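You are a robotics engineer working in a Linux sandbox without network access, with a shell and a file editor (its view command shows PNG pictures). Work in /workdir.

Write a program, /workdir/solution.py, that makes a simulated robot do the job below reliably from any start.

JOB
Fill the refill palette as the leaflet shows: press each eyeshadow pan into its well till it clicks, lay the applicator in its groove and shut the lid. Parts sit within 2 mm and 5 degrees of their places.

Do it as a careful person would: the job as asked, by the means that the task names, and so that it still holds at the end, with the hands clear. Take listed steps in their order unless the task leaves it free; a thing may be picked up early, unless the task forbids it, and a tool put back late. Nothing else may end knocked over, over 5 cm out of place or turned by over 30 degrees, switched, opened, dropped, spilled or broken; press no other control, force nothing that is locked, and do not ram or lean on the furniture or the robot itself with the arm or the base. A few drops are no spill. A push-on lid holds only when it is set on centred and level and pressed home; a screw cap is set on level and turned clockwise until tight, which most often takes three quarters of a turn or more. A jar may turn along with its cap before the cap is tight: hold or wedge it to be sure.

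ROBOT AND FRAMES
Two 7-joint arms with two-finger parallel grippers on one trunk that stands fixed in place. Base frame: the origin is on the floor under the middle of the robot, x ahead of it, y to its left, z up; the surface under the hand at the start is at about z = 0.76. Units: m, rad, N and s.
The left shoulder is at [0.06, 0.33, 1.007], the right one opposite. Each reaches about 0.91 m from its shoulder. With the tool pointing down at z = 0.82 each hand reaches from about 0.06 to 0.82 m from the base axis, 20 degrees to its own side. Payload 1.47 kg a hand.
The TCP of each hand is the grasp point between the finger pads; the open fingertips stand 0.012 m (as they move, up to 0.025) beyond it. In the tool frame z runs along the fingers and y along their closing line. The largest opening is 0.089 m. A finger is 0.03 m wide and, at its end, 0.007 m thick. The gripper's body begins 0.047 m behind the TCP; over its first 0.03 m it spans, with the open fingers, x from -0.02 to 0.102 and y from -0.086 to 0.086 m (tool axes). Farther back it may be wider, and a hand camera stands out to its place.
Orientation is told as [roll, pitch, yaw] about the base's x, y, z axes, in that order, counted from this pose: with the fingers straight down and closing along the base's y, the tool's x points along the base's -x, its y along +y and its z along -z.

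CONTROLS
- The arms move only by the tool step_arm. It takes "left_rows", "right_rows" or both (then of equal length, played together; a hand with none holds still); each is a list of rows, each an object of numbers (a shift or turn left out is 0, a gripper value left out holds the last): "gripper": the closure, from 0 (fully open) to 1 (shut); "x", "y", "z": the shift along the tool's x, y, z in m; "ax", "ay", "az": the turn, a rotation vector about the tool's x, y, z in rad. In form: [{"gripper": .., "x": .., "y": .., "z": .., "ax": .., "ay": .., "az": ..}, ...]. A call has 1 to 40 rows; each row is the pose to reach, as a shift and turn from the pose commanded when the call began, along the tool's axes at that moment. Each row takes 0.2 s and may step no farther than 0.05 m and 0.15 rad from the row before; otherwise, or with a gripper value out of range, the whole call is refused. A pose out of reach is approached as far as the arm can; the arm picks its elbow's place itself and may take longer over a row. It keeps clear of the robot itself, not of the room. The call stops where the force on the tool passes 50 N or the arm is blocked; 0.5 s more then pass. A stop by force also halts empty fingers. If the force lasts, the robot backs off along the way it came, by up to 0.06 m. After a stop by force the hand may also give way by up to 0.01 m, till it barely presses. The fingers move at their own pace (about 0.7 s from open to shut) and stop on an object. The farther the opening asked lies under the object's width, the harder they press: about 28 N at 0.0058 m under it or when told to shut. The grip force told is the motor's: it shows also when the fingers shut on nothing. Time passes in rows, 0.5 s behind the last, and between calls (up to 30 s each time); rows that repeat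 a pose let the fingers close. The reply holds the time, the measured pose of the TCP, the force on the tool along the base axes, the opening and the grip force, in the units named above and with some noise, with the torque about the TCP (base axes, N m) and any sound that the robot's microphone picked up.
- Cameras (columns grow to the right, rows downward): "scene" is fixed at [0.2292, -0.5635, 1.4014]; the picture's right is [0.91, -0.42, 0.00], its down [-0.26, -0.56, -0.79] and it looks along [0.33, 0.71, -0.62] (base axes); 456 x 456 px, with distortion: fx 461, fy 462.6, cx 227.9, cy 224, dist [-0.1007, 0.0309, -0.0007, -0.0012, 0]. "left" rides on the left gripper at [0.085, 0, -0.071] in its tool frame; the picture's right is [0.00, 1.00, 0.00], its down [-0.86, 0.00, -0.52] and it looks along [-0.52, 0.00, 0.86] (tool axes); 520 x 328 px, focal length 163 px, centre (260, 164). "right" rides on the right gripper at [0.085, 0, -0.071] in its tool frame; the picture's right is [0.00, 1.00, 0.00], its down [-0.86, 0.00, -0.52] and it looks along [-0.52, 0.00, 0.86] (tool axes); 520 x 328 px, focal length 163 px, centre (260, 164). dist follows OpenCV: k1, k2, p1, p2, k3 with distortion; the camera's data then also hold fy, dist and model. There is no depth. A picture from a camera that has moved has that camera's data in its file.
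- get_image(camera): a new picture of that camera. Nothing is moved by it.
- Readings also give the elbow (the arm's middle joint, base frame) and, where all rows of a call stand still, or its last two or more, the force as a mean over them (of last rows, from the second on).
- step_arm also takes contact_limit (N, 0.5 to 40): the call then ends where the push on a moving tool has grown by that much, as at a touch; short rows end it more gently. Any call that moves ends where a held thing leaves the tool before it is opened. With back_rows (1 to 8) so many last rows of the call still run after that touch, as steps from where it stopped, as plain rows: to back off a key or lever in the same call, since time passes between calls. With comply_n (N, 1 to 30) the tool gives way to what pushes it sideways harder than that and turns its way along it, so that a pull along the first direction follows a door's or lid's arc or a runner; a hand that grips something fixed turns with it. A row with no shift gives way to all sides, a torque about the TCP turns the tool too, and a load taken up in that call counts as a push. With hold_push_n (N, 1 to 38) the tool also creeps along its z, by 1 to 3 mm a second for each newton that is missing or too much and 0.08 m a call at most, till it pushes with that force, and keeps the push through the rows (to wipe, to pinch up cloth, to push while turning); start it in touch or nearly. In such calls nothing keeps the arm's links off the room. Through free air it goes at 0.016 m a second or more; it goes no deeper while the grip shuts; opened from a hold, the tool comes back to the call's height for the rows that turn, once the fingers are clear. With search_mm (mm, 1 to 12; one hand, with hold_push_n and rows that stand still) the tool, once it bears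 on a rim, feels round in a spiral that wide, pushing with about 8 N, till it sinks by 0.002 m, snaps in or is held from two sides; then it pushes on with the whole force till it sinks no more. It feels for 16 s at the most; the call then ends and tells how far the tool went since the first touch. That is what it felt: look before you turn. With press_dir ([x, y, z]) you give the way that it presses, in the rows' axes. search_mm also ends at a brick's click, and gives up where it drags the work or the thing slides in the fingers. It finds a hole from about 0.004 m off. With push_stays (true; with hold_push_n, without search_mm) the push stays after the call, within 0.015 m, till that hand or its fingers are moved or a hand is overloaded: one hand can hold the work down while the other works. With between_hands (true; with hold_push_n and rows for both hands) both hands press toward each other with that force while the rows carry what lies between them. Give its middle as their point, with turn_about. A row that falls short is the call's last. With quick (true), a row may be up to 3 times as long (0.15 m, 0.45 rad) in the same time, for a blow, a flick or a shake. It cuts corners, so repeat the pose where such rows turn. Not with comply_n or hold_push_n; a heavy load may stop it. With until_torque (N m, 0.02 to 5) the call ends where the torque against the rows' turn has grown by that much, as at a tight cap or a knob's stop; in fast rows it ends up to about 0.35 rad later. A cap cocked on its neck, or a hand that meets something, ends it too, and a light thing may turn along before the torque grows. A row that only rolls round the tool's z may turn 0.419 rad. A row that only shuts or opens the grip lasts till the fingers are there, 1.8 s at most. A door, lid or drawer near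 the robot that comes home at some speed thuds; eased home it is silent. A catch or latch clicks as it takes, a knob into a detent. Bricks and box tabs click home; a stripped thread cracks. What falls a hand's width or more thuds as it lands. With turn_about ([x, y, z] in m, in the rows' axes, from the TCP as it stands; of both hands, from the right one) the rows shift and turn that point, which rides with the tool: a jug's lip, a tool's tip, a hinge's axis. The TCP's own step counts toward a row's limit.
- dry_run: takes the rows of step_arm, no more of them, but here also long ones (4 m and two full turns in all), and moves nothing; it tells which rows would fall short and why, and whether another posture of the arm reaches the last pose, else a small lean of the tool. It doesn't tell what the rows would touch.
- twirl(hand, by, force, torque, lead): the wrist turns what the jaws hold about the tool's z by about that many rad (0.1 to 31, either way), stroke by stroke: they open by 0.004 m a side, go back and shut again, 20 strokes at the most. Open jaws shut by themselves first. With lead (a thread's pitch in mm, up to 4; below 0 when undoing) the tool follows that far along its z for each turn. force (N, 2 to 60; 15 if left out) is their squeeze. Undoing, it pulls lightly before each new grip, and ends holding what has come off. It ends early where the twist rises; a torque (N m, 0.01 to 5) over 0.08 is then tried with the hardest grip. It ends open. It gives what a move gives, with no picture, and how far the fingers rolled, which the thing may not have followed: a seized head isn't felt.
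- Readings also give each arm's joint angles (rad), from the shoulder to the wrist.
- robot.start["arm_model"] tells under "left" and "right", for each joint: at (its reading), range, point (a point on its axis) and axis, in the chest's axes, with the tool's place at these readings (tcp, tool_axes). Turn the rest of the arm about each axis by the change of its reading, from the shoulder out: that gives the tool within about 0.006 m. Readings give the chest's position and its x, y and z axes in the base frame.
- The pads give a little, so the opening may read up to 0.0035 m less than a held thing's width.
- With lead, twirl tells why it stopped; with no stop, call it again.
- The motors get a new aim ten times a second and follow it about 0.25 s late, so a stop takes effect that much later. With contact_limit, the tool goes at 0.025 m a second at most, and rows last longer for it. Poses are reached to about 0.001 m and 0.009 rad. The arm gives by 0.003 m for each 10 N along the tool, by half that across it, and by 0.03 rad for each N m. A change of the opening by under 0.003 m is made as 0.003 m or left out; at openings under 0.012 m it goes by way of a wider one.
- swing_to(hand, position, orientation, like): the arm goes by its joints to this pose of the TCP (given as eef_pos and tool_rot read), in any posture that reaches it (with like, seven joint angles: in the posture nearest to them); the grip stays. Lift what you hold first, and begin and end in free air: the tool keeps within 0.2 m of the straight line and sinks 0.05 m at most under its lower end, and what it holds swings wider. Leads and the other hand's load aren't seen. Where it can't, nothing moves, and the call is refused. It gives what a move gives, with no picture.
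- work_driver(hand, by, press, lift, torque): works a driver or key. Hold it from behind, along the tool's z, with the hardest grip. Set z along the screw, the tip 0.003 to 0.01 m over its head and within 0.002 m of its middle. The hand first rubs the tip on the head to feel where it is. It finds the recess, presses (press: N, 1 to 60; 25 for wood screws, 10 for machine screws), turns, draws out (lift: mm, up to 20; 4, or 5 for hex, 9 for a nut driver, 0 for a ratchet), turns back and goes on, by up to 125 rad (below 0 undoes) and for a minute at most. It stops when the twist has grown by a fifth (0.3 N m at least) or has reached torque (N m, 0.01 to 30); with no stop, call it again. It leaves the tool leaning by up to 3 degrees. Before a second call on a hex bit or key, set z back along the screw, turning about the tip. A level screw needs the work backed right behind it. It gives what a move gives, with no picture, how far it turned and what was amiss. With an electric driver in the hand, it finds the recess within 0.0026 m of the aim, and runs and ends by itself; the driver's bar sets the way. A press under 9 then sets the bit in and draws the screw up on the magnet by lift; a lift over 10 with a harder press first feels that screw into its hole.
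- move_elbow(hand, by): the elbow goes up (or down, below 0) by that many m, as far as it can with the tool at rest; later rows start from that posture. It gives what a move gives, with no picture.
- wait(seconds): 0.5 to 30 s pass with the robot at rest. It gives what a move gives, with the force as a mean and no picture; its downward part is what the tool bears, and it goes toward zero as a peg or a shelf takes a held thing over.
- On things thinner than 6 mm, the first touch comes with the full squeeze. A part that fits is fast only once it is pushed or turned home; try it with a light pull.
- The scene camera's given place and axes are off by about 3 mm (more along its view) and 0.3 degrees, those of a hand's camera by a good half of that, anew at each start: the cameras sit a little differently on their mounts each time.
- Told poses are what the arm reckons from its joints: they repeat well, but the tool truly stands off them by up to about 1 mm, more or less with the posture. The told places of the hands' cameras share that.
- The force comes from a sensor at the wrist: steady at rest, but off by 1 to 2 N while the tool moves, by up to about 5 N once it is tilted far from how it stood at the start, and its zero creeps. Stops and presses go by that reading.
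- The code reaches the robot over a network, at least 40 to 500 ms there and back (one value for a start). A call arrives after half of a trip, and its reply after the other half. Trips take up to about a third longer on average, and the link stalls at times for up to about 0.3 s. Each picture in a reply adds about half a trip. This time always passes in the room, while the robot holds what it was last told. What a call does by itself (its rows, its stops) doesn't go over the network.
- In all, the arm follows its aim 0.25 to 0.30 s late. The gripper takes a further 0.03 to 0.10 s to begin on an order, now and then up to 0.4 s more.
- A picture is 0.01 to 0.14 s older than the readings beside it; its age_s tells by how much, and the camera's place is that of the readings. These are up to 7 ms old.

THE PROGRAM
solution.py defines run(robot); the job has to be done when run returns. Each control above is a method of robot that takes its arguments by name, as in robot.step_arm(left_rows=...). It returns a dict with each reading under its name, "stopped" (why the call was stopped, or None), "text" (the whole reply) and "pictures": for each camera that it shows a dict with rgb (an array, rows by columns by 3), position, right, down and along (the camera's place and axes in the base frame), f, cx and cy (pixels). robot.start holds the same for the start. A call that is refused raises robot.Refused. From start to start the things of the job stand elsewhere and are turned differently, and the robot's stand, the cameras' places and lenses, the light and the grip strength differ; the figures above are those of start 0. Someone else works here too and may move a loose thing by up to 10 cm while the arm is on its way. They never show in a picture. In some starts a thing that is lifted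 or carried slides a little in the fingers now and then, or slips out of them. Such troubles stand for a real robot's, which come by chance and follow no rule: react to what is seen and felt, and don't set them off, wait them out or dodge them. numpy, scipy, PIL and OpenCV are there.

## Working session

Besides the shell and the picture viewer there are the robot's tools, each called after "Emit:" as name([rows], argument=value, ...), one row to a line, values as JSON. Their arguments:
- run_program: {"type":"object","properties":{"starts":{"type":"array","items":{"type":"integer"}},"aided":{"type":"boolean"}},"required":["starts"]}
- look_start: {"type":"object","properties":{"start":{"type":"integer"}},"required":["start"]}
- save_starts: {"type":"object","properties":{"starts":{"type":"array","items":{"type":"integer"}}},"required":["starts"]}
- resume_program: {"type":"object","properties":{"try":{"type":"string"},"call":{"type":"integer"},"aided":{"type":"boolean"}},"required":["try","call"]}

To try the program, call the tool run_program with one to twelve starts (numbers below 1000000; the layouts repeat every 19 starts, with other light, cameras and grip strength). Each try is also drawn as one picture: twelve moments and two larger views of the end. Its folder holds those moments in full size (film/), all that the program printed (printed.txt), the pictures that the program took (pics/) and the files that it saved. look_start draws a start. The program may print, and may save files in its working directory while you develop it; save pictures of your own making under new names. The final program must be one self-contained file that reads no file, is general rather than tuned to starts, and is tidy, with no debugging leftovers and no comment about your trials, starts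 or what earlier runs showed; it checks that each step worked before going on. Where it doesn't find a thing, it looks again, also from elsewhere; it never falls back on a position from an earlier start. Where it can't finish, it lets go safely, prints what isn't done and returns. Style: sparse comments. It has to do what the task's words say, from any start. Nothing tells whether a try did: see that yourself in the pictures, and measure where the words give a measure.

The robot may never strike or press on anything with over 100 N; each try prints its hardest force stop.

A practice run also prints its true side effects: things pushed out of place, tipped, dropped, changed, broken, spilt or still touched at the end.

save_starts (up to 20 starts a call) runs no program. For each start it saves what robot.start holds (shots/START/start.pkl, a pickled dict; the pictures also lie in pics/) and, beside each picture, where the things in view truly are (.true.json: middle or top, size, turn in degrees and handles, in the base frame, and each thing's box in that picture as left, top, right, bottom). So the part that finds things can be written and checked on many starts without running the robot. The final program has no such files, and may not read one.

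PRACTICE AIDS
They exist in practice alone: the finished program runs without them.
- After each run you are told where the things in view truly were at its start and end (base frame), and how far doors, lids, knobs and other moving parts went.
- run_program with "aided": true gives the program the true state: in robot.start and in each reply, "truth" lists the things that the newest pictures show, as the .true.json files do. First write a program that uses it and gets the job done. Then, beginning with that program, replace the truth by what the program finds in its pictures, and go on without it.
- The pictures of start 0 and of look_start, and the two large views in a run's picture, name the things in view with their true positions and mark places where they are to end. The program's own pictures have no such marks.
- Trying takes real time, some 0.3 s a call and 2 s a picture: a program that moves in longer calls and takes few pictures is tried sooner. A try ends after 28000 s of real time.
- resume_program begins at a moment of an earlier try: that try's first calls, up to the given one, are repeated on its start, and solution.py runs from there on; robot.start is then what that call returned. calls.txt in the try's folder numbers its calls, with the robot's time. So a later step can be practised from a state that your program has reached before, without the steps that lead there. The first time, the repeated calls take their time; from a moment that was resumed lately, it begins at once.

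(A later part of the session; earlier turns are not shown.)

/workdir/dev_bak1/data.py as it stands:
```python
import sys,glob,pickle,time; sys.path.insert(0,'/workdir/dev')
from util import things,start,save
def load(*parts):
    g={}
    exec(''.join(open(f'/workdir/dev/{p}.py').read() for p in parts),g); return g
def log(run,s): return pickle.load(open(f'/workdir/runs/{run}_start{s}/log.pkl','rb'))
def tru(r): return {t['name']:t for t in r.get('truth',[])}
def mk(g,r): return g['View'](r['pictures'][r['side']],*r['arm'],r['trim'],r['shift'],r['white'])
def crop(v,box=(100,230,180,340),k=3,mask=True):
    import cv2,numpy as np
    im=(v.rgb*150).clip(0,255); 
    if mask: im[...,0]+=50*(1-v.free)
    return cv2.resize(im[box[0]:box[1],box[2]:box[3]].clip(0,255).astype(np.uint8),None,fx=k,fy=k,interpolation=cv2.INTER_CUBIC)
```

```bash
cd /workdir; cat dev/find.py
```

```text
def outline(centre, half, z, weight, step=.002, margin=.003):
    """Rows of x, y, z, outward normal and the colour weights of a signal that rises outward."""
    rows = []
    for axis in (0, 1):
        length = half[1 - axis] - margin
        for sign in (-1, 1):
            normal = np.eye(2)[axis] * sign
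            for u in np.linspace(-length, length, int(2 * length / step) + 2):
                rows.append([*(centre + normal * half + normal[::-1] * u), z, *normal, *weight])
    return np.array(rows)


def fit_edges(view, pose, edges, spans, faint, swell=1e-5, play=1e-5):
    """Draws a flat pose onto the picture's edges; the outline may swell and the camera's height has some play.

    Gives the pose and the number and share of the visible edge points that agree with it."""
    first = np.r_[pose, 0, view.p[2]]
    x, slack = first, np.array([.05, .05, 1, swell, play])

    def project(x, rows, shift=0):
        return view.pixels(place(x[:3], rows[:, :2] + x[3] * rows[:, 3:5] + shift, rows[:, 2] + first[4] - x[4]))

    for span in spans:
        uv = project(x, edges)
        along = project(x, edges, edges[:, [4, 3]] * [-.001, .001]) - uv
        normal = along[:, ::-1] * [1, -1] / np.linalg.norm(along, axis=1, keepdims=True).clip(1e-9)
        normal *= np.sign(((project(x, edges, edges[:, 3:5] * .001) - uv) * normal).sum(1, keepdims=True))
        offsets = np.arange(-span - 1.5, span + 1.55, .1)
        line = uv[:, None] + normal[:, None] * offsets[:, None]
        profile = (view.sample(view.rgb, line) * edges[:, None, 5:]).sum(2)
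        slope = 10 * gaussian_filter1d(profile, 5, axis=1, order=1)[:, 15:-15]
        peak = (slope * (1 - .3 * (offsets[15:-15] / span) ** 2)).argmax(1)
        seen = view.sample(view.free, line).min(1) > .99
        ok = seen & (peak > 0) & (peak < slope.shape[1] - 1) & (slope.max(1) > faint)
        if ok.sum() < 12:
            return np.array(pose), 0, 0.
        found = (uv + normal * offsets[15 + peak][:, None])[ok]

        def misses(x):
            return np.r_[((project(x, edges[ok]) - found) * normal[ok]).sum(1), (x - first) / slack]

        x = least_squares(misses, x, loss='cauchy', f_scale=span / 5, x_scale=[.001, .001, .01, .001, .001]).x
    agree = (abs(misses(x)[:-5]) < .6).sum()
    view.p[2] = x[4]
    return x[:3], agree, agree / seen.sum()


def hollow_edges(filled):
    bright = np.full(3, 1 / 3)
    parts = [outline(WELLS[c], np.full(2, WELL_HALF), TOP, bright) for c in WELLS if c not in filled]
    return np.vstack(parts + [outline(GROOVE, GROOVE_HALF, TOP, bright)])


def top_edges(centre, z, tint, step):
    hue = tint - (.96 if tint.min() > .8 * tint.max() else 1) * STEEL * (tint @ STEEL) / (STEEL @ STEEL)
    return outline(centre, np.full(2, .0127), z, -hue / (hue @ tint), step, .004)


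def block(pose, centre, half, low, high):
    corners = centre + lattice([-1, 1], [-1, 1]).reshape(-1, 2) * half
    return np.vstack([place(pose, corners, z) for z in (low, high)])


def match_palette(view, filled, centre, radius, yaws, step):
    """The flat pose near centre where the wells, the groove, the seated pans and the pink top match best."""
    n = int(.115 / step)
    axis = np.arange(-n - int(radius / step), n + int(radius / step) + 1) * step
    rgb, seen = view.warp(view.rgb, place(np.r_[centre, 0], lattice(axis, axis), TOP))
    gray = np.log(blur(rgb.mean(2), .0012 / step) + .1)
    slope = np.stack(np.gradient(gray, step), -1)
    slope /= np.hypot(np.linalg.norm(slope, axis=2, keepdims=True), 25)
    redness = (rgb[..., 0] - rgb[..., 1]) / (rgb.sum(2) + .1)
    pink = np.interp(redness, [.008, .022, .06, .09], [-1, 1, 1, 0])
    seen = cv2.erode(seen.astype(np.uint8), np.ones((3, 3)))
    image = (np.dstack([slope, pink]) * seen[..., None]).astype(np.float32)
    rgb, seen = view.warp(view.rgb, place(np.r_[centre, 0], lattice(axis, axis), SEATED))
    tops = cv2.blur(likeness(rgb) * seen[..., None], (int(.013 / step) * 2 + 1,) * 2)
    edges, cells = hollow_edges(filled), lattice(*[np.arange(-n, n + 1) * step] * 2)
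    best = []
    for yaw in yaws:
        model = np.zeros((2 * n + 1, 2 * n + 1, 3), np.float32)
        i, j = (edges[:, :2] @ turn(yaw).T / step + n).round().astype(int).T
        np.add.at(model, (i, j), np.c_[edges[:, 3:5] @ turn(yaw).T, 0 * i])
        inside = cells @ turn(yaw)
        beyond = (abs(inside) - PALETTE).max(2)
        model[..., 2] = ((beyond < 0) - 2. * (beyond > .004) * (beyond < .016) * (inside[..., 1] < .04)) * step ** 2 * 6e3
        score = cv2.matchTemplate(image, model, cv2.TM_CCORR)
        for k, colour in enumerate(COLOURS):
            if colour in filled:
                i, j = (turn(yaw) @ WELLS[colour] / step + n).round().astype(int)
                score += 80 * tops[i:i + len(score), j:j + len(score), k]
        i, j = np.unravel_index(score.argmax(), score.shape)
        best.append((score[i, j], np.r_[centre + axis[[i + n, j + n]], yaw]))
    return max(best, key=lambda b: b[0])


def fit_palette(view, pose, filled, play):
    rim = outline(np.zeros(2), PALETTE, TOP, (-2, 2, 0), .003, .008)
    rim[((local(pose, view.p) - rim[:, :2]) * rim[:, 3:5]).sum(1) > 0, 2] = TABLE
    edges = np.vstack([rim[rim[:, 4] < .5], hollow_edges(filled)])
    seated = [colour for colour in WELLS if colour in filled]
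    rise = (SEATED - edges[:, 2:3]) / (view.p[2] - edges[:, 2:3])
    sight = [edges[:, :2] + k * rise * (local(pose, view.p) - edges[:, :2]) for k in (0, 1)]
    covered = np.zeros(len(edges), bool)
    for colour in seated:
        covered |= (abs(np.subtract(sight, WELLS[colour])).max(2) < PAN_HALF + .003).any(0)
    tops = [top_edges(WELLS[c], SEATED, np.array(COLOURS[c]), .003) for c in seated]
    return fit_edges(view, pose, np.vstack([edges[~covered], *tops]), (3, 2, 1.5), .015, play=play)


def chroma(rgb):
    r, g, b = np.moveaxis(np.asarray(rgb), -1, 0)
    total = r + g + b + .02
    return np.stack([(r - g) / total, (r + g - 2 * b) / total / 1.73, np.log(total)], -1)


def likeness(rgb):
    """How well colours match each pan's, allowing for the hand's warm shadow."""
    tints = chroma(list(COLOURS.values()))
    miss = chroma(rgb)[..., None, :] - tints
    shade = (-miss[..., 2]).clip(0, .9)
    spread = .022 + .17 * np.hypot(*tints.T[:2]) + .04 * shade
    far = (miss[..., 0] ** 2 + (miss[..., 1] - .03 * shade) ** 2) / spread ** 2 + ((miss[..., 2] + .7 * shade) / .45) ** 2
    return np.exp(-far / 2) * (far == far.min(-1, keepdims=True))


def match_pans(view, centre, radius, z, allowed):
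    """For each colour, the score and flat pose of the likeliest square top near centre."""
    cells = lattice(*[np.arange(-radius - .02, radius + .02, .0015)] * 2)
    best = {colour: (0, None) for colour in COLOURS}
    for yaw in np.radians(np.arange(0, 90, 10)):
        points = place(np.r_[centre, yaw], cells, z)
        rgb, seen = view.warp(view.rgb, points)
        middle = cv2.blur(rgb, (13, 13))
        level = np.linalg.norm(middle, axis=2) + .2
        grain = (cv2.blur(rgb * rgb, (13, 13)) - middle ** 2).sum(2)
        square = np.exp(-grain / (.16 * level) ** 2)
        for axis, size in ((0, (13, 1)), (1, (1, 13))):
            strip = cv2.blur(rgb, size)
            for sign in (-1, 1):
                inner = np.roll(strip, 7 * sign, axis)
                change = np.max([((np.roll(strip, k * sign, axis) - inner) ** 2).sum(2) for k in (9, 10, 11)], 0)
                square *= np.sqrt(np.tanh(np.sqrt(change) / level / .2))
        square *= (cv2.blur(seen.astype(np.float32), (17, 17)) > .9) * (np.linalg.norm(cells, axis=2) < radius)
        peaks = (square > .1) & (square == cv2.dilate(square, np.ones((5, 5))))
        for colour, alike in zip(COLOURS, likeness(middle[peaks]).T):
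            score = square[peaks] * alike * allowed(points[peaks], colour)
            if score.size and score.max() > best[colour][0]:
                best[colour] = score.max(), np.r_[points[peaks][score.argmax(), :2], yaw]
    return best


def fit_pan(view, pose, z):
    tint = view.warp(view.rgb, place(pose, lattice(*[np.linspace(-.007, .007, 8)] * 2), z))[0].mean((0, 1))
    return fit_edges(view, pose, top_edges(np.zeros(2), z, tint, .001), (3, 2, 1.5), .02, swell=.002)


def match_applicator(view, centre, radius, z, allowed):
    """The score and flat pose of the likeliest thin black handle with two light tips near centre."""
    cells = lattice(*[np.arange(-radius - .06, radius + .06, .0015)] * 2)
    shade = view.gray + 4 * (view.rgb[..., 0] - view.rgb[..., 1] - .02).clip(0, .06)
    best = []
    for yaw in np.radians(np.arange(0, 180, 4)):
        points = place(np.r_[centre, yaw], cells, z)
        gray, seen = view.warp(view.gray, points)
        handle = cv2.dilate(cv2.blur(np.where(seen, view.warp(shade, points)[0], .3), (3, 9)), np.ones((37, 1)))
        gray[~seen] = .7
        beside = cv2.erode(cv2.blur(gray, (3, 15)), np.ones((33, 1)))
        beside = np.minimum(np.roll(beside, 7, 1), np.roll(beside, -7, 1))
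        spot = cv2.blur(gray, (3, 5))
        tips = np.minimum(np.roll(spot, 30, 0), np.roll(spot, -30, 0))
        score = np.sqrt((1 - (handle + .1) / (beside + .1)).clip(0) * (1 - (handle + .1) / (tips + .1)).clip(0))
        score *= allowed(points, 'applicator') * (np.linalg.norm(cells, axis=2) < radius) * seen
        k = np.unravel_index(score.argmax(), score.shape)
        best.append((score[k], np.r_[points[k][:2], yaw]))
    return max(best, key=lambda b: b[0])


def fit_applicator(view, pose, z):
    bright = np.full(3, 1 / 3)
    sides = outline(np.zeros(2), np.array([.03, .0042]), z, bright)
    ends = outline(np.zeros(2), np.array([.0386, .002]), z + .0028, bright, .0003, .001)
    return fit_edges(view, pose, np.vstack([sides[sides[:, 3] == 0], ends[ends[:, 4] == 0]]), (4, 2, 1.5), .02)


def finger_offset(view):
    """How far the camera must be shifted to its right for the fingers to stand symmetric."""
    p, R, width = view.tool
    across = np.arange(-.03, .03001, .0002)
    depth = fingertip(width) - np.linspace(.002, .016, 15)[:, None]
    face = view.warp(view.gray, p + np.stack(np.broadcast_arrays(.015, across, depth), -1) @ R.T)[0]
    slope = np.gradient(blur(face.clip(.25, .55), 1), axis=1)
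    mirror = sum(np.convolve(row, -row) for row in slope)[len(across) - 51:len(across) + 50]
    return view.side - (mirror.argmax() - 50) * .0001
```

```bash
cd /workdir; cat dev/hand.py dev/job.py
```

```text
def frame(pose):
    """The TCP's place and axes for a fingertip pose (x, y, z, yaw, lean)."""
    R = attitude(*pose[3:])
    return pose[:3] - TIP * R[:, 2], R


def at_height(pose, z):
    return np.r_[pose[:2], z, pose[3:]]


def between(poses, step=.04):
    way = [poses[0]]
    for a, b in zip(poses, poses[1:]):
        n = int(max(np.linalg.norm((b - a)[:3]) / step, np.linalg.norm((b - a)[3:]) / .125)) + 1
        way += list(np.linspace(a, b, n + 1)[1:])
    return way


def hand_balls(width):
    """Spheres (x, y, z, radius) in the tool frame that cover the hand."""
    half = width / 2
    pair = [(x, half + y, z, r) for x in (-.008, .008)
            for y, z, r in ((.0035, .018, .007), (.006, 0, .01), (.008, -.02, .012))]
    pair += [(0, half + .022, -.045, .018), (0, .045, -.075, .02), (0, .018, -.07, .025)]
    single = [(0, 0, -.105, .045), (0, 0, -.16, .045), (0, 0, -.22, .055), (-.04, 0, -.12, .028),
              (.09, 0, -.075, .024), (.06, 0, -.11, .015)]
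    return np.vstack([pair, np.array(pair) * [1, -1, 1, 1], single])


def box_distance(points, low, high):
    out = np.maximum(np.subtract(low, points), np.subtract(points, high))
    return np.linalg.norm(out.clip(0), axis=-1) + out.max(-1).clip(None, 0)


class Hand:
    def __init__(self, robot, side):
        self.robot, self.side = robot, side
        self.sign = 1 if side == 'left' else -1
        start = robot.start
        self.shoulder = start['chest position'] + np.dot(start['arm_model'][side]['point'][0], start['chest axes'])
        self.lift, self.white, self.offsets, self.heard = 0., None, [], []
        self.parked, self.load = False, None
        self.read(start)

    def read(self, reply):
        side = self.side
        self.p = np.array(reply[side + '_eef_pos'])
        R = self.R = Rotation.from_euler('xyz', reply[side + '_tool_rot']).as_matrix() @ DOWN
        self.pose = np.r_[self.p + TIP * R[:, 2], np.arctan2(-R[0, 1], R[1, 1]), np.arctan2(-R[2, 0], -R[2, 2])]
        self.force, self.width = np.array(reply[side + '_contact_force']), reply[side + '_gripper_width']
        self.joints = np.array(reply[side + '_joint angles'])
        self.heard += [line for line in reply['text'].splitlines() if line.startswith('heard')]
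        self.stopped = reply.get('stopped')
        self.reply = reply  #dbg

    def stretch(self, pose):
        """How long the arm must be from shoulder to wrist."""
        p, R = frame(pose)
        d = p - .2468 * R[:, 2] - self.shoulder
        along = d @ R[:, 2]
        return np.hypot(along, np.sqrt(d @ d - along ** 2) - .076)

    def twist(self, pose):
        """About where the last joint stands in that pose."""
        p, R = frame(pose)
        d = (p - self.shoulder) @ R
        return -np.arctan2(d[1], d[0])

    def near(self, pose):
        return np.r_[pose[:3], self.pose[3] + wrap(pose[3] - self.pose[3]), pose[4]]

    def wound(self, pose):
        """The pose with its yaw counted the way round that the last joint can go."""
        pose = self.near(pose)
        miss = -self.sign * self.joints[6] - self.twist(pose) - (pose[3] - self.pose[3])
        pose[3] += 2 * np.pi * round(miss / (2 * np.pi))
        return pose

    def eased(self, pose):
        """The pose's frame, tilted outward where the arm would be too short otherwise."""
        R = attitude(*pose[3:])
        out = (pose[:3] - self.shoulder) * [1, 1, 0]
        tilt = max(self.stretch(pose) - REACH, 0) / .26
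        R = Rotation.from_rotvec(np.cross([0, 0, -tilt], out / np.linalg.norm(out))).as_matrix() @ R
        return pose[:3] - TIP * R[:, 2], R

    def play(self, frames, width=None, **how):
        steps = [(self.p, self.R)]
        for p, R in frames:
            q, S = steps[-1]
            spin = Rotation.from_matrix(S.T @ R).as_rotvec()
            n = int(max(np.linalg.norm(p - q) / .048, np.linalg.norm(spin) / .145)) + 1
            steps += [(q + (p - q) * k / n, S @ Rotation.from_rotvec(spin * k / n).as_matrix()) for k in range(1, n + 1)]
        rows = []
        for p, R in steps[1:41]:
            row = np.r_[(p - self.p) @ self.R, Rotation.from_matrix(self.R.T @ R).as_rotvec()]
            rows.append(dict(zip(('x', 'y', 'z', 'ax', 'ay', 'az'), row.tolist())))
        if width is not None:
            for row, opening in zip(rows, np.resize(width, len(rows))):
                row['gripper'] = float(np.clip(1 - opening / .0895, 0, 1))
        self.read(self.robot.step_arm(**{self.side + '_rows': rows}, **how))
        trace(self, len(rows), how)  #dbg

    def move(self, *poses, width=None, step=.04, **how):
        """Goes through the poses; tells whether it arrived."""
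        self.parked = False
        way = between([self.pose, *poses], step)[1:]
        way.append(way[-1])
        while way:
            count = sum(np.cumsum([abs(b[3] - a[3]) for a, b in zip([self.pose] + way, way[:34])]) < 2.9)
            self.play([self.eased(pose) for pose in way[:count]], width, **how)
            if self.stopped or np.linalg.norm(self.pose[:3] - way[count - 1][:3]) > .01:
                return False
            way = [pose - [0, 0, 0, way[count - 1][3] - self.near(way[count - 1])[3], 0] for pose in way[count:]]
        return np.linalg.norm(self.pose[:3] - poses[-1][:3]) < .004 and abs(wrap(self.pose[3] - poses[-1][3])) < .04

    def straighten(self):
        """Brings the elbow over the line from shoulder to wrist, from where the arm reaches farthest."""
        if abs(self.joints[2]) > .5:
            out = self.p - self.shoulder
            like = [-self.sign * np.arctan2(out[1], out[0]), -.48, 0, self.joints[3], 0, 1.15, self.joints[6]]
            angles = Rotation.from_matrix(self.R @ DOWN).as_euler('xyz')
            try:
                self.read(self.robot.swing_to(hand=self.side, position=self.p.tolist(), orientation=angles.tolist(),
                                              like=[float(angle) for angle in like]))
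            except self.robot.Refused:
                self.read(self.robot.move_elbow(hand=self.side, by=.2))
            trace(self, 0, 'STRAIGHTEN')  #dbg

    def rise(self, z, **how):
        return self.move(at_height(self.pose, max(z, self.pose[2])), **how)

    def still(self, rows, width=None, **how):
        self.play([(self.p, self.R)] * rows, width, **how)

    def push(self, force):
        """Presses down; the line slants toward the shoulder, since the arm gives outward under load."""
        inward = (self.shoulder - self.p) * [1, 1, 0]
        way = .22 * inward / np.linalg.norm(inward) - [0, 0, 1]
        self.play([(self.p + depth * way, self.R) for depth in np.arange(1, 17) * .002], contact_limit=force)

    def look(self, tag=''):
        reply = self.robot.get_image(camera=self.side)
        picture = reply['pictures'][self.side]
        tool = self.p, self.R, self.width
        plain = View(picture, *tool, white=self.white)
        self.white = plain.white
        self.offsets.append(finger_offset(plain))
        view = View(picture, *tool, self.lift, np.median(self.offsets), self.white)
        keep(tag, self, reply, view)  #dbg
        return view


class Unfinished(Exception):
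    pass


class Job:
    def __init__(self, robot):
        self.hands = [Hand(robot, side) for side in ('left', 'right')]
        self.palette = self.leaflet = None
        self.drawn = np.zeros(2)
        self.things, self.filled = {}, []
        self.shut = False

    # Room to move

    def clearance(self, hand, poses, width, palette=None, lid=True):
        """The hand's least distance from the leaflet and the open lid."""
        palette = self.palette if palette is None else palette
        balls = hand_balls(width)
        points = np.array([p + balls[:, :3] @ R.T for p, R in map(hand.eased, poses)])
        foot, axes = self.leaflet
        reach = LEAFLET_WIDTH / 2 + .03
        gap = box_distance((points - foot) @ axes, (-reach, 0, 0), (reach, LEAFLET_LENGTH, .2))
        if lid and not self.shut:
            x, y = np.moveaxis(local(palette, points) - [0, PALETTE[1]], -1, 0)
            across = np.stack([y, points[..., 2] - TOP], -1) @ turn(np.pi - LID_OPEN)
            gap = np.minimum(gap, box_distance(np.dstack([x, across]), (-PALETTE[0], 0, -LID_THICK), (PALETTE[0], .116, 0)))
        return (gap - balls[:, 3]).min()

    def park(self, hand):
        if not hand.parked:
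            rest = hand.wound(np.array([.38, .42 * hand.sign, .95, -.9 * hand.sign, 0]))
            rest[3] = hand.pose[3] + np.clip(rest[3] - hand.pose[3], -1.5, 1.5)
            hand.parked = hand.move(at_height(hand.pose, max(HIGH, hand.pose[2])), rest)
            if hand.parked:
                hand.straighten()

    def travel(self, hand, goal, width=None, low=False):
        """Takes the hand to goal over the lid, or lower where the way is free."""
        for other in self.hands:
            if other is not hand or abs(hand.joints[0]) > 2.4:
                self.park(other)
        close = np.linalg.norm((goal - hand.pose)[:2]) < .065 and abs(wrap(goal[3] - hand.pose[3])) < .2
        goal = hand.near(goal) if close else hand.wound(goal)
        for z in (0 if close else .81 if low else HIGH, .83, .86, HIGH):
            way = [at_height(pose, max(z, pose[2])) for pose in (hand.pose, goal)]
            if self.clearance(hand, between(way, .015), width or hand.width) > (.003 if close else .02):
                break
        return hand.move(*way, goal, width=width)

    def spot(self, xy, z, yaw, lean=0., palette=None):
        palette = self.palette if palette is None else palette
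        return np.r_[place(palette, xy, z), palette[2] + yaw, lean]

    # Finding things

    def before_leaflet(self, points):
        foot, axes = self.leaflet
        d = (points - foot) @ axes
        return (d[..., 2] < -.01) | (abs(d[..., 0]) > LEAFLET_WIDTH / 2 + .03)

    def allowed(self, points, name):
        ok = self.before_leaflet(points)
        if name == 'applicator' and name not in self.filled:
            ok &= (abs(local(self.palette, points) - GROOVE) > GROOVE_HALF).any(-1)
        return ok

    def notice(self, view, centre, radius, z=TRAY):
        """The loose things that the view shows near centre, each with its score and flat pose."""
        found = match_pans(view, centre, radius, z + PAN_HEIGHT, self.allowed)
        found['applicator'] = match_applicator(view, centre, radius, z + .011, self.allowed)
        return {name: match for name, match in found.items() if match[0] > .38 and name not in self.filled}

    def survey(self):
        pairs = []
        for hand in self.hands:
            self.park(hand)
        for x, y, lean in ((.46, .13, .5), (.56, .17, .2)):
            for hand in self.hands:
                goal = hand.wound(np.array([x, y * hand.sign, .95, 0, lean]))
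                hand.move(at_height(hand.pose, max(HIGH, hand.pose[2])), goal, width=0)
            pairs.append([hand.look('survey') for hand in self.hands])
        score, *self.leaflet = find_leaflet(pairs)
        note('leaflet', score, self.leaflet[0] * 1000)  #dbg
        views = sum(pairs, [])
        self.palette = max((match_palette(view, (), np.array([.58, 0]), .25, ALL_WAYS, .002) for view in views),
                           key=lambda match: match[0])[1]
        scores = {}
        for view in views:
            for name, (score, pose) in self.notice(view, np.array([.6, 1.2 * view.p[1]]), .28).items():
                if score > scores.get(name, 0):
                    scores[name], self.things[name] = score, pose
        for name in scores: error(name, self.things[name], scores[name])  #dbg
        for hand in self.hands:
            if not self.inspect(hand, .006):
                raise Unfinished('the palette was not found')

    def see_palette(self, hand, view, play=.001, wide=False):
        """Updates the palette's pose and the camera's height from the view, if it shows the palette."""
        searches = [(.015, self.palette[2] + np.radians(np.arange(-6, 7, 2)), .001), (.13, ALL_WAYS, .002)]
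        for radius, yaws, step in searches[wide:]:
            view.p[2] = view.told[2] + hand.lift
            score, pose = match_palette(view, self.filled, self.palette[:2], radius, yaws, step)
            pose, count, share = fit_palette(view, pose, self.filled, play)
            error('palette', pose, round(score), count, round(share, 2), round((view.p - view.told)[2] * 1000, 1))  #dbg
            if score > 350 and count > 120 and share > .55:
                self.palette, hand.lift = pose, (view.p - view.told)[2]
                return True
        return False

    def inspect(self, hand, play=.001):
        """Looks at the palette from above, from other sides too if need be."""
        for aside in (0, .05, -.05):
            out = self.palette[:2] - hand.shoulder[:2]
            yaw = np.arctan2(out[1], out[0]) + .4 * hand.sign
            xy = place(np.r_[self.palette[:2], yaw], (.02, aside), HIGH)
            goal = np.r_[xy, yaw, 0]
            while hand.stretch(goal) > REACH + .02 or self.clearance(hand, [goal], hand.width, lid=False) < .02:
                goal[:2] -= .01 * out / np.linalg.norm(out)
            self.travel(hand, goal)
            if self.see_palette(hand, hand.look('inspect'), play, wide=True):
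                return True
        return False

    def search(self, name):
        """Looks over the table from one place after another for a loose thing."""
        last = self.things.pop(name, None)
        stations = [(x, y) for x in (.6, .48, .68) for y in (.22, -.22, 0)]
        if last is not None:
            stations = [(last[0] - .02, last[1])] + sorted(stations, key=lambda xy: np.hypot(*(last[:2] - xy)))
        for x, y in stations:
            hand = self.hands[int(y < 0)]
            goal = np.array([x, y, HIGH + .02, 0, .1])
            while self.clearance(hand, [goal], .05) < .02 and goal[0] > .4:
                goal[0] -= .01
            self.travel(hand, goal, .05)
            view = hand.look('search ' + name)
            found = self.notice(view, goal[:2] - [.02, 0], .25)
            if name in found:
                self.things[name] = found[name][1]
                error(name, found[name][1], found[name][0])  #dbg
                return
        raise Unfinished(f'the {title(name)} was not found')

    # Sliding the palette

    def owner(self, name):
        return min(self.hands, key=lambda hand: np.linalg.norm(self.things[name][:2] - hand.shoulder[:2]))

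    def seat(self, hand, name, z, lean=0., palette=None):
        """The fingertips' pose over the place where the thing belongs."""
        if name in WELLS:
            return self.spot(WELLS[name], z, np.pi / 2, lean, palette)
        ways = [self.spot(GROOVE, z, yaw, lean, palette) for yaw in (0, np.pi)]
        return min(ways, key=lambda pose: attitude(pose[3])[0, 0] + 2 * (abs(hand.twist(pose)) > 2.9))

    def workable(self, hand, pose, width, palette=None):
        return hand.stretch(pose) < EASY_REACH and self.clearance(hand, [pose], width, palette, lid=False) > .012

    def make_room(self, hand, name, lean):
        """Draws the palette nearer if the hands cannot reach the places still to fill."""
        work = [(self.owner(n), n, 0.) for n in self.things if n != name and n in WELLS] + [(hand, name, lean)]

        def fine(shift, work):
            palette = self.palette - [shift, 0, 0]
            return all(self.workable(h, self.seat(h, n, TOP, a, palette), .032, palette) for h, n, a in work)

        if not fine(0, work[-1:] if self.filled else work):
            shift = next((s for s in np.arange(.01, .25, .01) if fine(s, work)), .1)
            self.slide(np.array([-shift - .01, 0]))

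    def slide(self, shift):
        """Takes the palette by its front wall and slides it."""
        note('SLIDE', shift * 1000)  #dbg
        depth, opening = TOP - .0035, .0135

        def trouble(hand, xy, yaw):
            ends = [self.spot(xy, depth, yaw, palette=self.palette + [*k * shift, 0]) for k in (0, 1)]
            return (abs(xy[0]) + 20 * max(max(map(hand.stretch, ends)) - .61, 0)
                    + (max(abs(hand.twist(pose)) for pose in ends) > 2.95)
                    + 20 * max(.025 - self.clearance(hand, ends, opening, lid=False), 0))

        for _ in range(4):
            hand, xy, yaw = min(((hand, (x, -.0522), yaw) for hand in self.hands for x in (-.03, 0, .03)
                                 for yaw in (0, np.pi)), key=lambda hold: trouble(*hold))
            if not self.hover(hand, lambda: self.spot(xy, TOP + .025, yaw), opening):
                continue
            goal = hand.near(self.spot(xy, depth, yaw))
            hand.move(at_height(goal, TOP + .011), step=.01)
            if hand.move(goal, step=.004, contact_limit=4) or hand.pose[2] < depth + .0015:
                hand.still(1, 0)
                if abs(hand.width - .0085) < .003:
                    start = hand.pose
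                    hand.move(start + [*shift, 0, 0, 0], step=.008, contact_limit=10)
                    went = (hand.pose - start)[:2]
                    self.palette, self.drawn, shift = self.palette + [*went, 0], self.drawn + went, shift - went
                hand.still(3, hand.width + .004)
            hand.rise(TOP + .025, step=.01)
            if self.see_palette(hand, hand.look('slid')) and np.linalg.norm(shift) < .008:
                return
        raise Unfinished('the palette could not be slid')

    def hover(self, hand, where, width=None, low=False):
        """Goes to a pose over the palette and finds the palette anew; gives the view if it still lies there."""
        goal = where()
        arrived = self.travel(hand, goal, width, low)
        view = hand.look('hover')
        if hand.load is not None:
            view.hide(hand.p + hand.load @ hand.R.T)
        if not self.see_palette(hand, view):
            if not self.inspect(hand):
                raise Unfinished('the palette was lost from sight')
        elif arrived and np.linalg.norm((where() - goal)[:2]) < .012 and abs(wrap(where()[3] - goal[3])) < .15:
            return view

    # Picking and placing

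    def grasp(self, name, pose, z):
        """The best hand and fingertip pose to take a thing."""
        turns = np.arange(4) * np.pi / 2 if name in WELLS else (0, np.pi)
        options = []
        for hand in self.hands:
            for yaw in pose[2] + np.add.outer(turns, (0, -.09, .09)).ravel():
                for lean in (0, .04, .08, .12, .16, .2, .25) if name in WELLS else (0,):
                    goal = np.r_[pose[:2], z + .008 * lean, yaw, lean]
                    if hand.stretch(goal) < REACH:
                        gap = self.clearance(hand, between([goal, at_height(goal, HIGH)], .02), .038)
                        twist = hand.twist(goal)
                        cost = (60 * max(.025 - gap, 0) + 4 * lean + 3 * abs(wrap(yaw - pose[2], np.pi / 2))
                                + (abs(twist) > 3) + 15 * max(hand.stretch(goal) - .62, 0) + (hand is not self.owner(name))
                                + .05 * abs(twist - hand.twist(self.seat(hand, name, TOP))))
                        options.append((cost, hand, goal))
                        break
        if not options:
            raise Unfinished(f'the {title(name)} is out of reach')
        return min(options, key=lambda option: option[0])[1:]

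    def locate(self, view, name, near, z):
        """The flat pose of a thing close by, were it at height z."""
        if name in WELLS:
            score, pose = match_pans(view, near[:2], .06, z, self.allowed)[name]
        else:
            score, pose = match_applicator(view, near[:2], .04, z, self.allowed)
        if score > .25:
            pose, count, share = (fit_pan if name in WELLS else fit_applicator)(view, pose, z)
            error(name, pose, round(score, 2), count, round(share, 2))  #dbg
            return pose
        return cheat(name, near)  #dbg

    def pick(self, name):
        """Takes a thing; gives the hand, its lean and where the thing's middle lies from the fingertips."""
        pan = name in WELLS
        height, bite, opening, thickness = (PAN_HEIGHT, .006, .038, .028) if pan else (.0045, .0015, .024, .0087)
        levels = np.array([TABLE, TRAY, TOP, SEATED]) + height
        z = levels[1 if pan else 2]
        if name not in self.things:
            self.search(name)
        hand, goal = self.grasp(name, self.things[name], z - bite)
        self.make_room(hand, name, goal[4])
        aside = max(([*turn(goal[3]) @ [0, y], .05, 0, 0] for y in (-.055, .055)),
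                    key=lambda step: min(self.clearance(hand, [goal + step], opening), .02) - hand.stretch(goal + step) / 10)
        places, slants = [], []
        for station in (goal + aside, at_height(goal, z + .035)):
            arrived = self.travel(hand, station, opening)
            view = hand.look('above ' + name)
            pose = self.locate(view, name, self.things[name], z)
            if pose is None:
                return self.search(name)
            self.things[name] = pose
            places.append(pose[:2])
            slants.append((view.p[:2] - pose[:2]) / (view.p[2] - z))
        parallax = slants[1] - slants[0]
        top = z + (places[0] - places[1]) @ parallax / (parallax @ parallax)
        note('  HEIGHT', name, round(top * 1000, 1), (truth_of(name) or {}).get('foot_top_z'))  #dbg
        level = z if abs(z - top) < .0028 else levels[abs(levels - top).argmin()]
        top = level if abs(level - top) < .0028 else top
        pose[:2] += slants[1] * (top - z)
        askew = wrap(pose[2] - goal[3], np.pi / 2 if pan else np.pi)
        if not arrived or np.linalg.norm(pose[:2] - goal[:2]) > .015 or abs(askew) > .25 or not TABLE < top < .8:
            return None
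        goal[:4] = *pose[:2], goal[2] + top - z, goal[3] + askew
        if abs(hand.twist(goal)) > 3:
            goal[3] -= askew
        goal = hand.near(goal)
        hand.move(at_height(goal, top + .006), step=.01)
        hand.move(goal, step=.004, contact_limit=5)
        if hand.pose[2] < goal[2] + .002:
            hand.still(1, 0)
            if abs(hand.width - thickness) < .003:
                hand.look('gripped ' + name)  #dbg
                held = (np.r_[pose[:2], top] - hand.pose[:3]) @ hand.R * [1, 0, 1]
                note('  HELD', name, held * 1000)  #dbg
                half, low, high = ((PAN_HALF, PAN_HALF), 0, PAN_HEIGHT) if pan else ((.056, .005), -.005, .005)
                hand.load = held + block(np.zeros(3), 0, half, TIP + low, TIP + high)
                return hand, goal[4], held
            hand.still(3, opening)
        hand.rise(top + .02, step=.01)

    def press_in(self, hand, colour, lean, held):
        def proud():
            return (hand.pose[:3] + hand.R @ held)[2] - SEATED

        for _ in range(4):
            view = self.hover(hand, lambda: self.seat(hand, colour, TOP + .023, lean), low=True)
            if hand.width < .02:
                return False
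            if view:
                inhand(hand, colour, held)  #dbg
                goal = hand.near(self.seat(hand, colour, SEATED, lean))
                goal[:3] -= attitude(*goal[3:]) @ held
                hand.move(at_height(goal, goal[2] + .015), at_height(goal, goal[2] + .007), step=.004)
                hand.heard.clear()
                hand.move(goal, step=.002, contact_limit=3)
                note('  touch', round(proud() * 1000, 1), (goal - hand.pose)[:3] @ hand.R * 1000)  #dbg
                hand.push(20)
                if not hand.heard and proud() > .0028:
                    hand.still(9, hold_push_n=24, search_mm=4, press_dir=(-hand.R[2]).tolist())
                if not hand.heard and proud() < .0028:
                    hand.push(27)
                note('  PRESS', colour, hand.side, round(proud() * 1000, 1), hand.heard)  #dbg
                if hand.heard or proud() < .0028:
                    hand.still(3, .0315)
                    hand.load = None
                    hand.rise(TOP + .03, step=.01)
                    view = hand.look('seated ' + colour)
                    seat(colour)  #dbg
                    self.filled.append(colour)
                    self.see_palette(hand, view)
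                    return True
                hand.rise(TOP + .023, step=.01)
        raise Unfinished(f'the {colour} pan did not go into its well')

    def lay_in(self, hand, name, lean, held):
        for _ in range(4):
            view = self.hover(hand, lambda: self.seat(hand, name, TOP + .025), low=True)
            if hand.width < .005:
                return False
            if view:
                inhand(hand, name, held)  #dbg
                goal = hand.near(self.seat(hand, name, TOP + .0005))
                goal[:2] -= (attitude(*goal[3:]) @ held)[:2]
                hand.move(at_height(goal, TOP + .014), at_height(goal, TOP + .009), step=.004)
                hand.move(goal, step=.002, contact_limit=3)
                hand.still(4, hand.width + .005)
                hand.load = None
                hand.rise(TOP + .05, step=.01)
                view = hand.look('laid')
                seat(name)  #dbg
                self.filled.append(name)
                self.see_palette(hand, view)
                pose, count, share = fit_applicator(view, np.r_[place(self.palette, GROOVE, 0)[:2], self.palette[2]], TOP - .0005)
                error(name, pose, count, share, (local(self.palette, pose) - GROOVE) * 1000)  #dbg
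                return True
        raise Unfinished('the applicator did not go into its groove')

    def fill(self, name):
        note('==', name)  #dbg
        for _ in range(10):
            taken = self.pick(name)
            if taken:
                if (self.press_in if name in WELLS else self.lay_in)(taken[0], name, *taken[1:]):
                    del self.things[name]
                    return
                note('  LOST', name)  #dbg
                taken[0].load = None
                self.things[name][:2] = taken[0].pose[:2]
                self.search(name)
        raise Unfinished(f'the {title(name)} could not be put in')

    # The lid

    def lid_way(self, x, yaw):
        """Poses and openings in which the fingers straddle the lid's free edge and follow it down."""
        angles = np.linspace(LID_OPEN, .3, 32)
        widths = np.interp(angles, [.3, .5, .8], [.085, .06, .04])
        ys = PALETTE[1] - LID_LENGTH * np.cos(angles) - np.interp(angles, [1.1, LID_OPEN], [0, .014]) + widths / 2
        zs = TOP + LID_LENGTH * np.sin(angles) - np.interp(angles, [.3, .8], [.008, .014]) + fingertip(widths) - TIP
        return [self.spot((x, y), z, yaw) for y, z in zip(ys, zs)], widths

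    def shut_lid(self):
        note('== lid')  #dbg

        def trouble(hand, x, yaw):
            way = self.lid_way(x, yaw)[0]
            return (abs(x) + 5 * max(max(map(hand.stretch, way)) - .6, 0) + (max(abs(hand.twist(p)) for p in way) > 2.9)
                    + 20 * max(.03 - self.clearance(hand, way, .06, lid=False), 0))

        hand, x, yaw = min(((hand, x, yaw) for hand in self.hands for x in (-.06, -.035, .035, .06) for yaw in (0, np.pi)),
                           key=lambda c: trouble(*c))
        note('  lid by', hand.side, x, yaw, trouble(hand, x, yaw))  #dbg
        self.travel(hand, at_height(self.lid_way(x, yaw)[0][0], HIGH), .04)
        way, widths = self.lid_way(x, yaw)
        hand.move(hand.near(way[0]), step=.005, contact_limit=4)
        hand.play([hand.eased(pose) for pose in way], widths, contact_limit=8)
        hand.move(hand.pose + [*turn(self.palette[2]) @ [0, -.012], 0, 0, 0], step=.002, contact_limit=4)
        hand.rise(TOP + .05)
        hand.look('lid')  #dbg
        self.shut = True
        goal = hand.near(self.spot((0, -.05), TOP + .04, yaw))
        hand.move(goal, width=0)
        hand.move(at_height(goal, TOP + .005), step=.003, contact_limit=2)
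        hand.heard.clear()
        for push in (4, 8, 12, 16, 22):
            hand.push(push)
            if hand.heard:
                break
        hand.rise(TOP + .06)
        hand.look('shut')  #dbg

    def work(self):
        self.survey()
        for colour in WELLS:
            self.fill(colour)
        away = np.linalg.norm(self.drawn)
        if away > .035:
            self.slide(self.drawn * (.025 / away - 1))
        self.fill('applicator')
        self.shut_lid()


def title(name):
    return name + ' pan' if name in WELLS else name


def run(robot):
    job = Job(robot)
    JOB.append(job)  #dbg
    try:
        job.work()
        print('done')
    except (Unfinished, robot.Refused) as trouble:
        print('not finished:', trouble)
    finally:  #dbg
        dump()  #dbg
    for hand in job.hands:
        job.park(hand)
```

```bash
cd /workdir; cat sm.sh; cat dev/data.py; ls runs | tail -20; grep -n -A60 '== purple' runs/015_*42*/trace.txt | cut -c1-260 | head -90
```

```text
for d in "$@"; do echo "##### $d: $(tail -1 $d/printed.txt)"; grep -E "^==|PRESS|SEAT|touch |INHAND|CHEAT|LOST|TRUTH|HEIGHT|SLIDE|STRAIGHTEN|out of reach|search|NOTE|thud|pop" $d/trace.txt | grep -v "lid .*10[45]\.[0-9]$" | sed -E "s/^ +[lr] t.*(STRAIGHTEN|out of reach|search_mm|thud|pop).*/<\1>/; s/ eyeshadow pan//; s/\['heard: snap'\]/snap/; s/(INHAND|PRESS|SEAT|HEIGHT) [a-z]+/\1/; s/ tilt / t/; s/(touch [-0-9.]+) \[.*/\1/; s/HEIGHT ([0-9.]+) \[.*, 0\.([0-9]+)\]/H \1(\2)/; s/INHAND/IN/; s/PRESS (l|r)[a-z]+/P\1/" | cut -c1-150 | paste -sd' ' | sed 's/==/\n/g' | tr -s ' '; done
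import numpy as np,sys,glob,pickle,time; sys.path.insert(0,'/workdir/dev')
from util import things,start,save
def load(*parts):
    g={}
    exec(''.join(open(f'/workdir/dev/{p}.py').read() for p in parts),g); return g
def log(run,s): return pickle.load(open(f'/workdir/runs/{run}_start{s}/log.pkl','rb'))
def tru(r): return {t['name']:t for t in r.get('truth',[])}
def mk(g,r): return g['View'](r['pictures'][r['side']],*r['arm'],np.ravel(r['trim'])[0],r['shift'],r['white'])
def crop(v,box=(100,230,180,340),k=3,mask=True):
    import cv2,numpy as np
    im=(v.rgb*150).clip(0,255); 
    if mask: im[...,0]+=50*(1-v.free)
    return cv2.resize(im[box[0]:box[1],box[2]:box[3]].clip(0,255).astype(np.uint8),None,fx=k,fy=k,interpolation=cv2.INTER_CUBIC)
009_start26
009_start27
009_start28
010_start30
011_start30
012_start31
012_start32
013_start31
014_start31
014_start41
014_start42
014_start43
014_start45
014_start46
015_start42
015_start43
015_start45
015_start47
015_start48
015_start52
281:== purple
282-    r t308.2 n17 [ 380.1 -419.9  952.4] y51.7 l-0.2 j[ 0.2 -0.5 -0.4]2.19 f[0.6 1.  0. ] w30.8  
283-    l t311.8 n14 [699.3 302.7 820.7] y180.0 l0.2 j[ 0.2  0.7 -0.2]0.02 f[-0.1 -0.2  0.2] w38.0  
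284-  look 50 above purple side -0.8
285-  found purple [702.  248.   81.7] err [1.  0.  0.7] 0.9 76 1.0
286-    l t313.6 n5 [698.5 247.9 812.5] y-179.9 l-0.5 j[ 0.2  0.7 -0.1]-0.07 f[-0.2 -0.1  0.1] w38.0  
287-  look 51 above purple side -0.8
288-  found purple [701.8 248.6  81.6] err [0.8 0.6 0.6] 0.44 76 1.0
289-  HEIGHT purple 778.3 [0.764, 0.777]
290-    l t315.2 n4 [702.4 248.3 783.3] y171.5 l0.3 j[ 0.2  0.8 -0.1]0.07 f[-0.2 -0.1  0.2] w38.0  
291-    l t320.4 n23 [701.6 248.2 777.1] y9.0 l0.2 j[-0.2  0.8  0.4]2.67 f[-0.2 -0.3  0.2] w38.0 {'contact_limit': 5} 
292-    l t323.2 n23 [702.2 247.4 776.9] y-34.8 l-0.0 j[-0.6  1.5  1.6]3.06 f[-0.2  0.   0.1] w38.0 {'contact_limit': 5} left hand out of reach, approached as far as the arm can: row 7 (row 7: joint 7 at its end (1 is at the shoulder); short by 0.0 m and 0.087
293-    l t324.9 n21 [702.3 248.8 777.1] y-34.8 l-0.0 j[-0.6  1.6  1.7]3.06 f[-0.3 -0.1  0.3] w38.0 {'contact_limit': 5} left hand out of reach, approached as far as the arm can: row 1 (row 1: joint 7 at its end (1 is at the shoulder); short by 0.0 m and 0.122
294-    l t325.7 n3 [702.3 248.9 777. ] y-34.8 l-0.0 j[-0.6  1.6  1.7]3.06 f[-0.3 -0.1  0.1] w38.0  left hand out of reach, approached as far as the arm can: row 1 (row 1: joint 7 at its end (1 is at the shoulder); short by 0.01 m and 0.0 rad)
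295-    l t326.6 n27 [701.8 250.6 793.3] y-34.8 l0.1 j[-0.6  1.5  1.6]3.06 f[-0.1 -0.7  0.6] w38.0  left hand out of reach, approached as far as the arm can: row 1 (row 1: joint 7 at its end (1 is at the shoulder); short by 0.017 m and 0.0 rad)
296-  look 52 above purple side -0.8
297-  TRUTH purple eyeshadow pan [0.701, 0.248, 0.77] -> [0.695, 0.242, 0.77] -116.0 0 
298-  found purple [695.9 241.4  64.5] err [ 0.9 -0.6  0.5] 0.47 57 1.0
299-    l t327.6 n26 [701.2 249.6 808.2] y-34.7 l0.2 j[-0.6  1.5  1.7]3.06 f[-0.1 -0.6  0.2] w38.0  left hand out of reach, approached as far as the arm can: row 1 (row 1: joint 7 at its end (1 is at the shoulder); short by 0.024 m and 0.0 rad)
300-  look 53 above purple side -0.8
301-  found purple [695.1 242.3  64.2] err [0.1 0.3 0.2] 0.68 71 1.0
302-  HEIGHT purple 788.7 [0.764, 0.777]
303-    l t328.6 n26 [701.  250.5 830.7] y-34.7 l0.4 j[-0.6  1.5  1.7]3.06 f[-0.4  0.   0.1] w38.0  left hand out of reach, approached as far as the arm can: row 1 (row 1: joint 7 at its end (1 is at the shoulder); short by 0.01 m and 0.0 rad)
304-  look 54 above purple side -0.7
305-  found purple [695.3 242.2  64.1] err [0.3 0.2 0.1] 0.91 76 1.0
306-    l t329.6 n25 [700.7 250.3 843.1] y-34.2 l0.4 j[-0.6  1.5  1.8]3.06 f[-0.4 -0.1  0.6] w38.0  left hand out of reach, approached as far as the arm can: row 1 (row 1: joint 7 at its end (1 is at the shoulder); short by 0.029 m and 0.0 rad)
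307-  look 55 above purple side -0.7
308-  found purple [694.5 243.   64.3] err [-0.5  1.   0.3] 0.9 76 1.0
309-  HEIGHT purple 801.2 [0.764, 0.777]
310-    l t330.9 n25 [700.6 250.2 854.1] y-34.2 l0.4 j[-0.6  1.5  1.8]3.06 f[-0.1  0.   0.5] w38.0  left hand out of reach, approached as far as the arm can: row 1 (row 1: joint 7 at its end (1 is at the shoulder); short by 0.022 m and 0.0 rad)
311-  look 56 above purple side -0.7
312-  found purple [694.9 242.8  64.4] err [-0.1  0.8  0.4] 0.92 76 1.0
313-    l t331.8 n25 [700.4 251.7 862.8] y-33.7 l0.2 j[-0.6  1.4  1.8]3.06 f[-0.2 -0.1  0.2] w38.0  left hand out of reach, approached as far as the arm can: row 1 (row 1: joint 7 at its end (1 is at the shoulder); short by 0.019 m and 0.0 rad)
314-  look 57 above purple side -0.7
315-  found purple [694.4 243.4  64.4] err [-0.6  1.4  0.4] 0.9 76 1.0
316-  HEIGHT purple 805.1 [0.764, 0.777]
317-    l t332.9 n25 [700.  252.1 874.6] y-33.7 l0.4 j[-0.6  1.5  1.8]3.06 f[ 0.1 -0.1  0.3] w38.0  left hand out of reach, approached as far as the arm can: row 1 (row 1: joint 7 at its end (1 is at the shoulder); short by 0.012 m and 0.0 rad)
318-  look 58 above purple side -0.7
319-  found purple [694.6 242.8  64.4] err [-0.4  0.8  0.4] 0.91 76 1.0
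320-    l t333.9 n24 [699.4 253.4 881.4] y-33.2 l0.4 j[-0.6  1.4  1.8]3.05 f[-0.2 -0.3  0.1] w38.0  left hand out of reach, approached as far as the arm can: row 1 (row 1: joint 7 at its end (1 is at the shoulder); short by 0.028 m and 0.0 rad)
321-  look 59 above purple side -0.7
322-  found purple [694.4 243.2  64.3] err [-0.6  1.2  0.3] 0.89 76 1.0
323-  HEIGHT purple 808.4 [0.764, 0.777]
324-    l t334.9 n24 [699.  253.  888.2] y-33.2 l0.2 j[-0.6  1.4  1.8]3.06 f[-0.4 -0.2  0.3] w38.0  left hand out of reach, approached as far as the arm can: row 1 (row 1: joint 7 at its end (1 is at the shoulder); short by 0.022 m and 0.0 rad)
325-  look 60 above purple side -0.7
326-  found purple [694.6 243.2  64.4] err [-0.4  1.2  0.4] 0.87 76 1.0
327-    l t335.9 n24 [698.5 255.9 897.8] y-32.7 l0.2 j[-0.6  1.4  1.8]3.06 f[-0.2 -0.4  0.2] w38.0  left hand out of reach, approached as far as the arm can: row 1 (row 1: joint 7 at its end (1 is at the shoulder); short by 0.012 m and 0.0 rad)
328-  look 61 above purple side -0.7
329-  found purple [694.3 242.9  63.7] err [-0.7  0.9 -0.3] 0.9 76 1.0
330-  HEIGHT purple 797.0 [0.764, 0.777]
331-    l t341.7 n25 [711.2 293.  910.6] y133.0 l0.1 j[-0.6  1.4  1.8]0.27 f[-0.2 -0.3  0.2] w38.0  
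332-    l t343.8 n7 [712.  297.5 820.5] y153.9 l-0.1 j[-0.6  1.5  1.7]-0.13 f[-0.2 -0.2  0.3] w38.0  
333-  look 62 above purple side -0.7
334-  found purple [696.6 241.4  64.1] err [ 1.6 -0.6  0.1] 0.95 76 1.0
335-    l t345.6 n5 [687.7 248.9 812.9] y153.8 l-0.1 j[-0.6  1.5  1.7]-0.26 f[-0.3 -0.2  0.3] w38.0  
336-  look 63 above purple side -0.7
337-  found purple [696.2 242.   63.8] err [ 1.2  0.  -0.2] 0.78 76 1.0
338-  HEIGHT purple 778.2 [0.764, 0.777]
339-    l t347.4 n5 [696.2 241.9 783. ] y153.9 l-0.1 j[-0.6  1.6  1.7]-0.26 f[-0.3  0.   0.3] w38.0  
340-    l t349.0 n5 [696.5 241.6 770.4] y153.3 l-0.1 j[-0.6  1.6  1.7]-0.25 f[-0.2 -0.1  0.4] w38.0 {'contact_limit': 5} 
341-    l t350.0 n1 [696.5 241.6 770.5] y153.3 l-0.1 j[-0.6  1.6  1.7]-0.25 f[-0.2 -0.2  0.4] w28.0  
```

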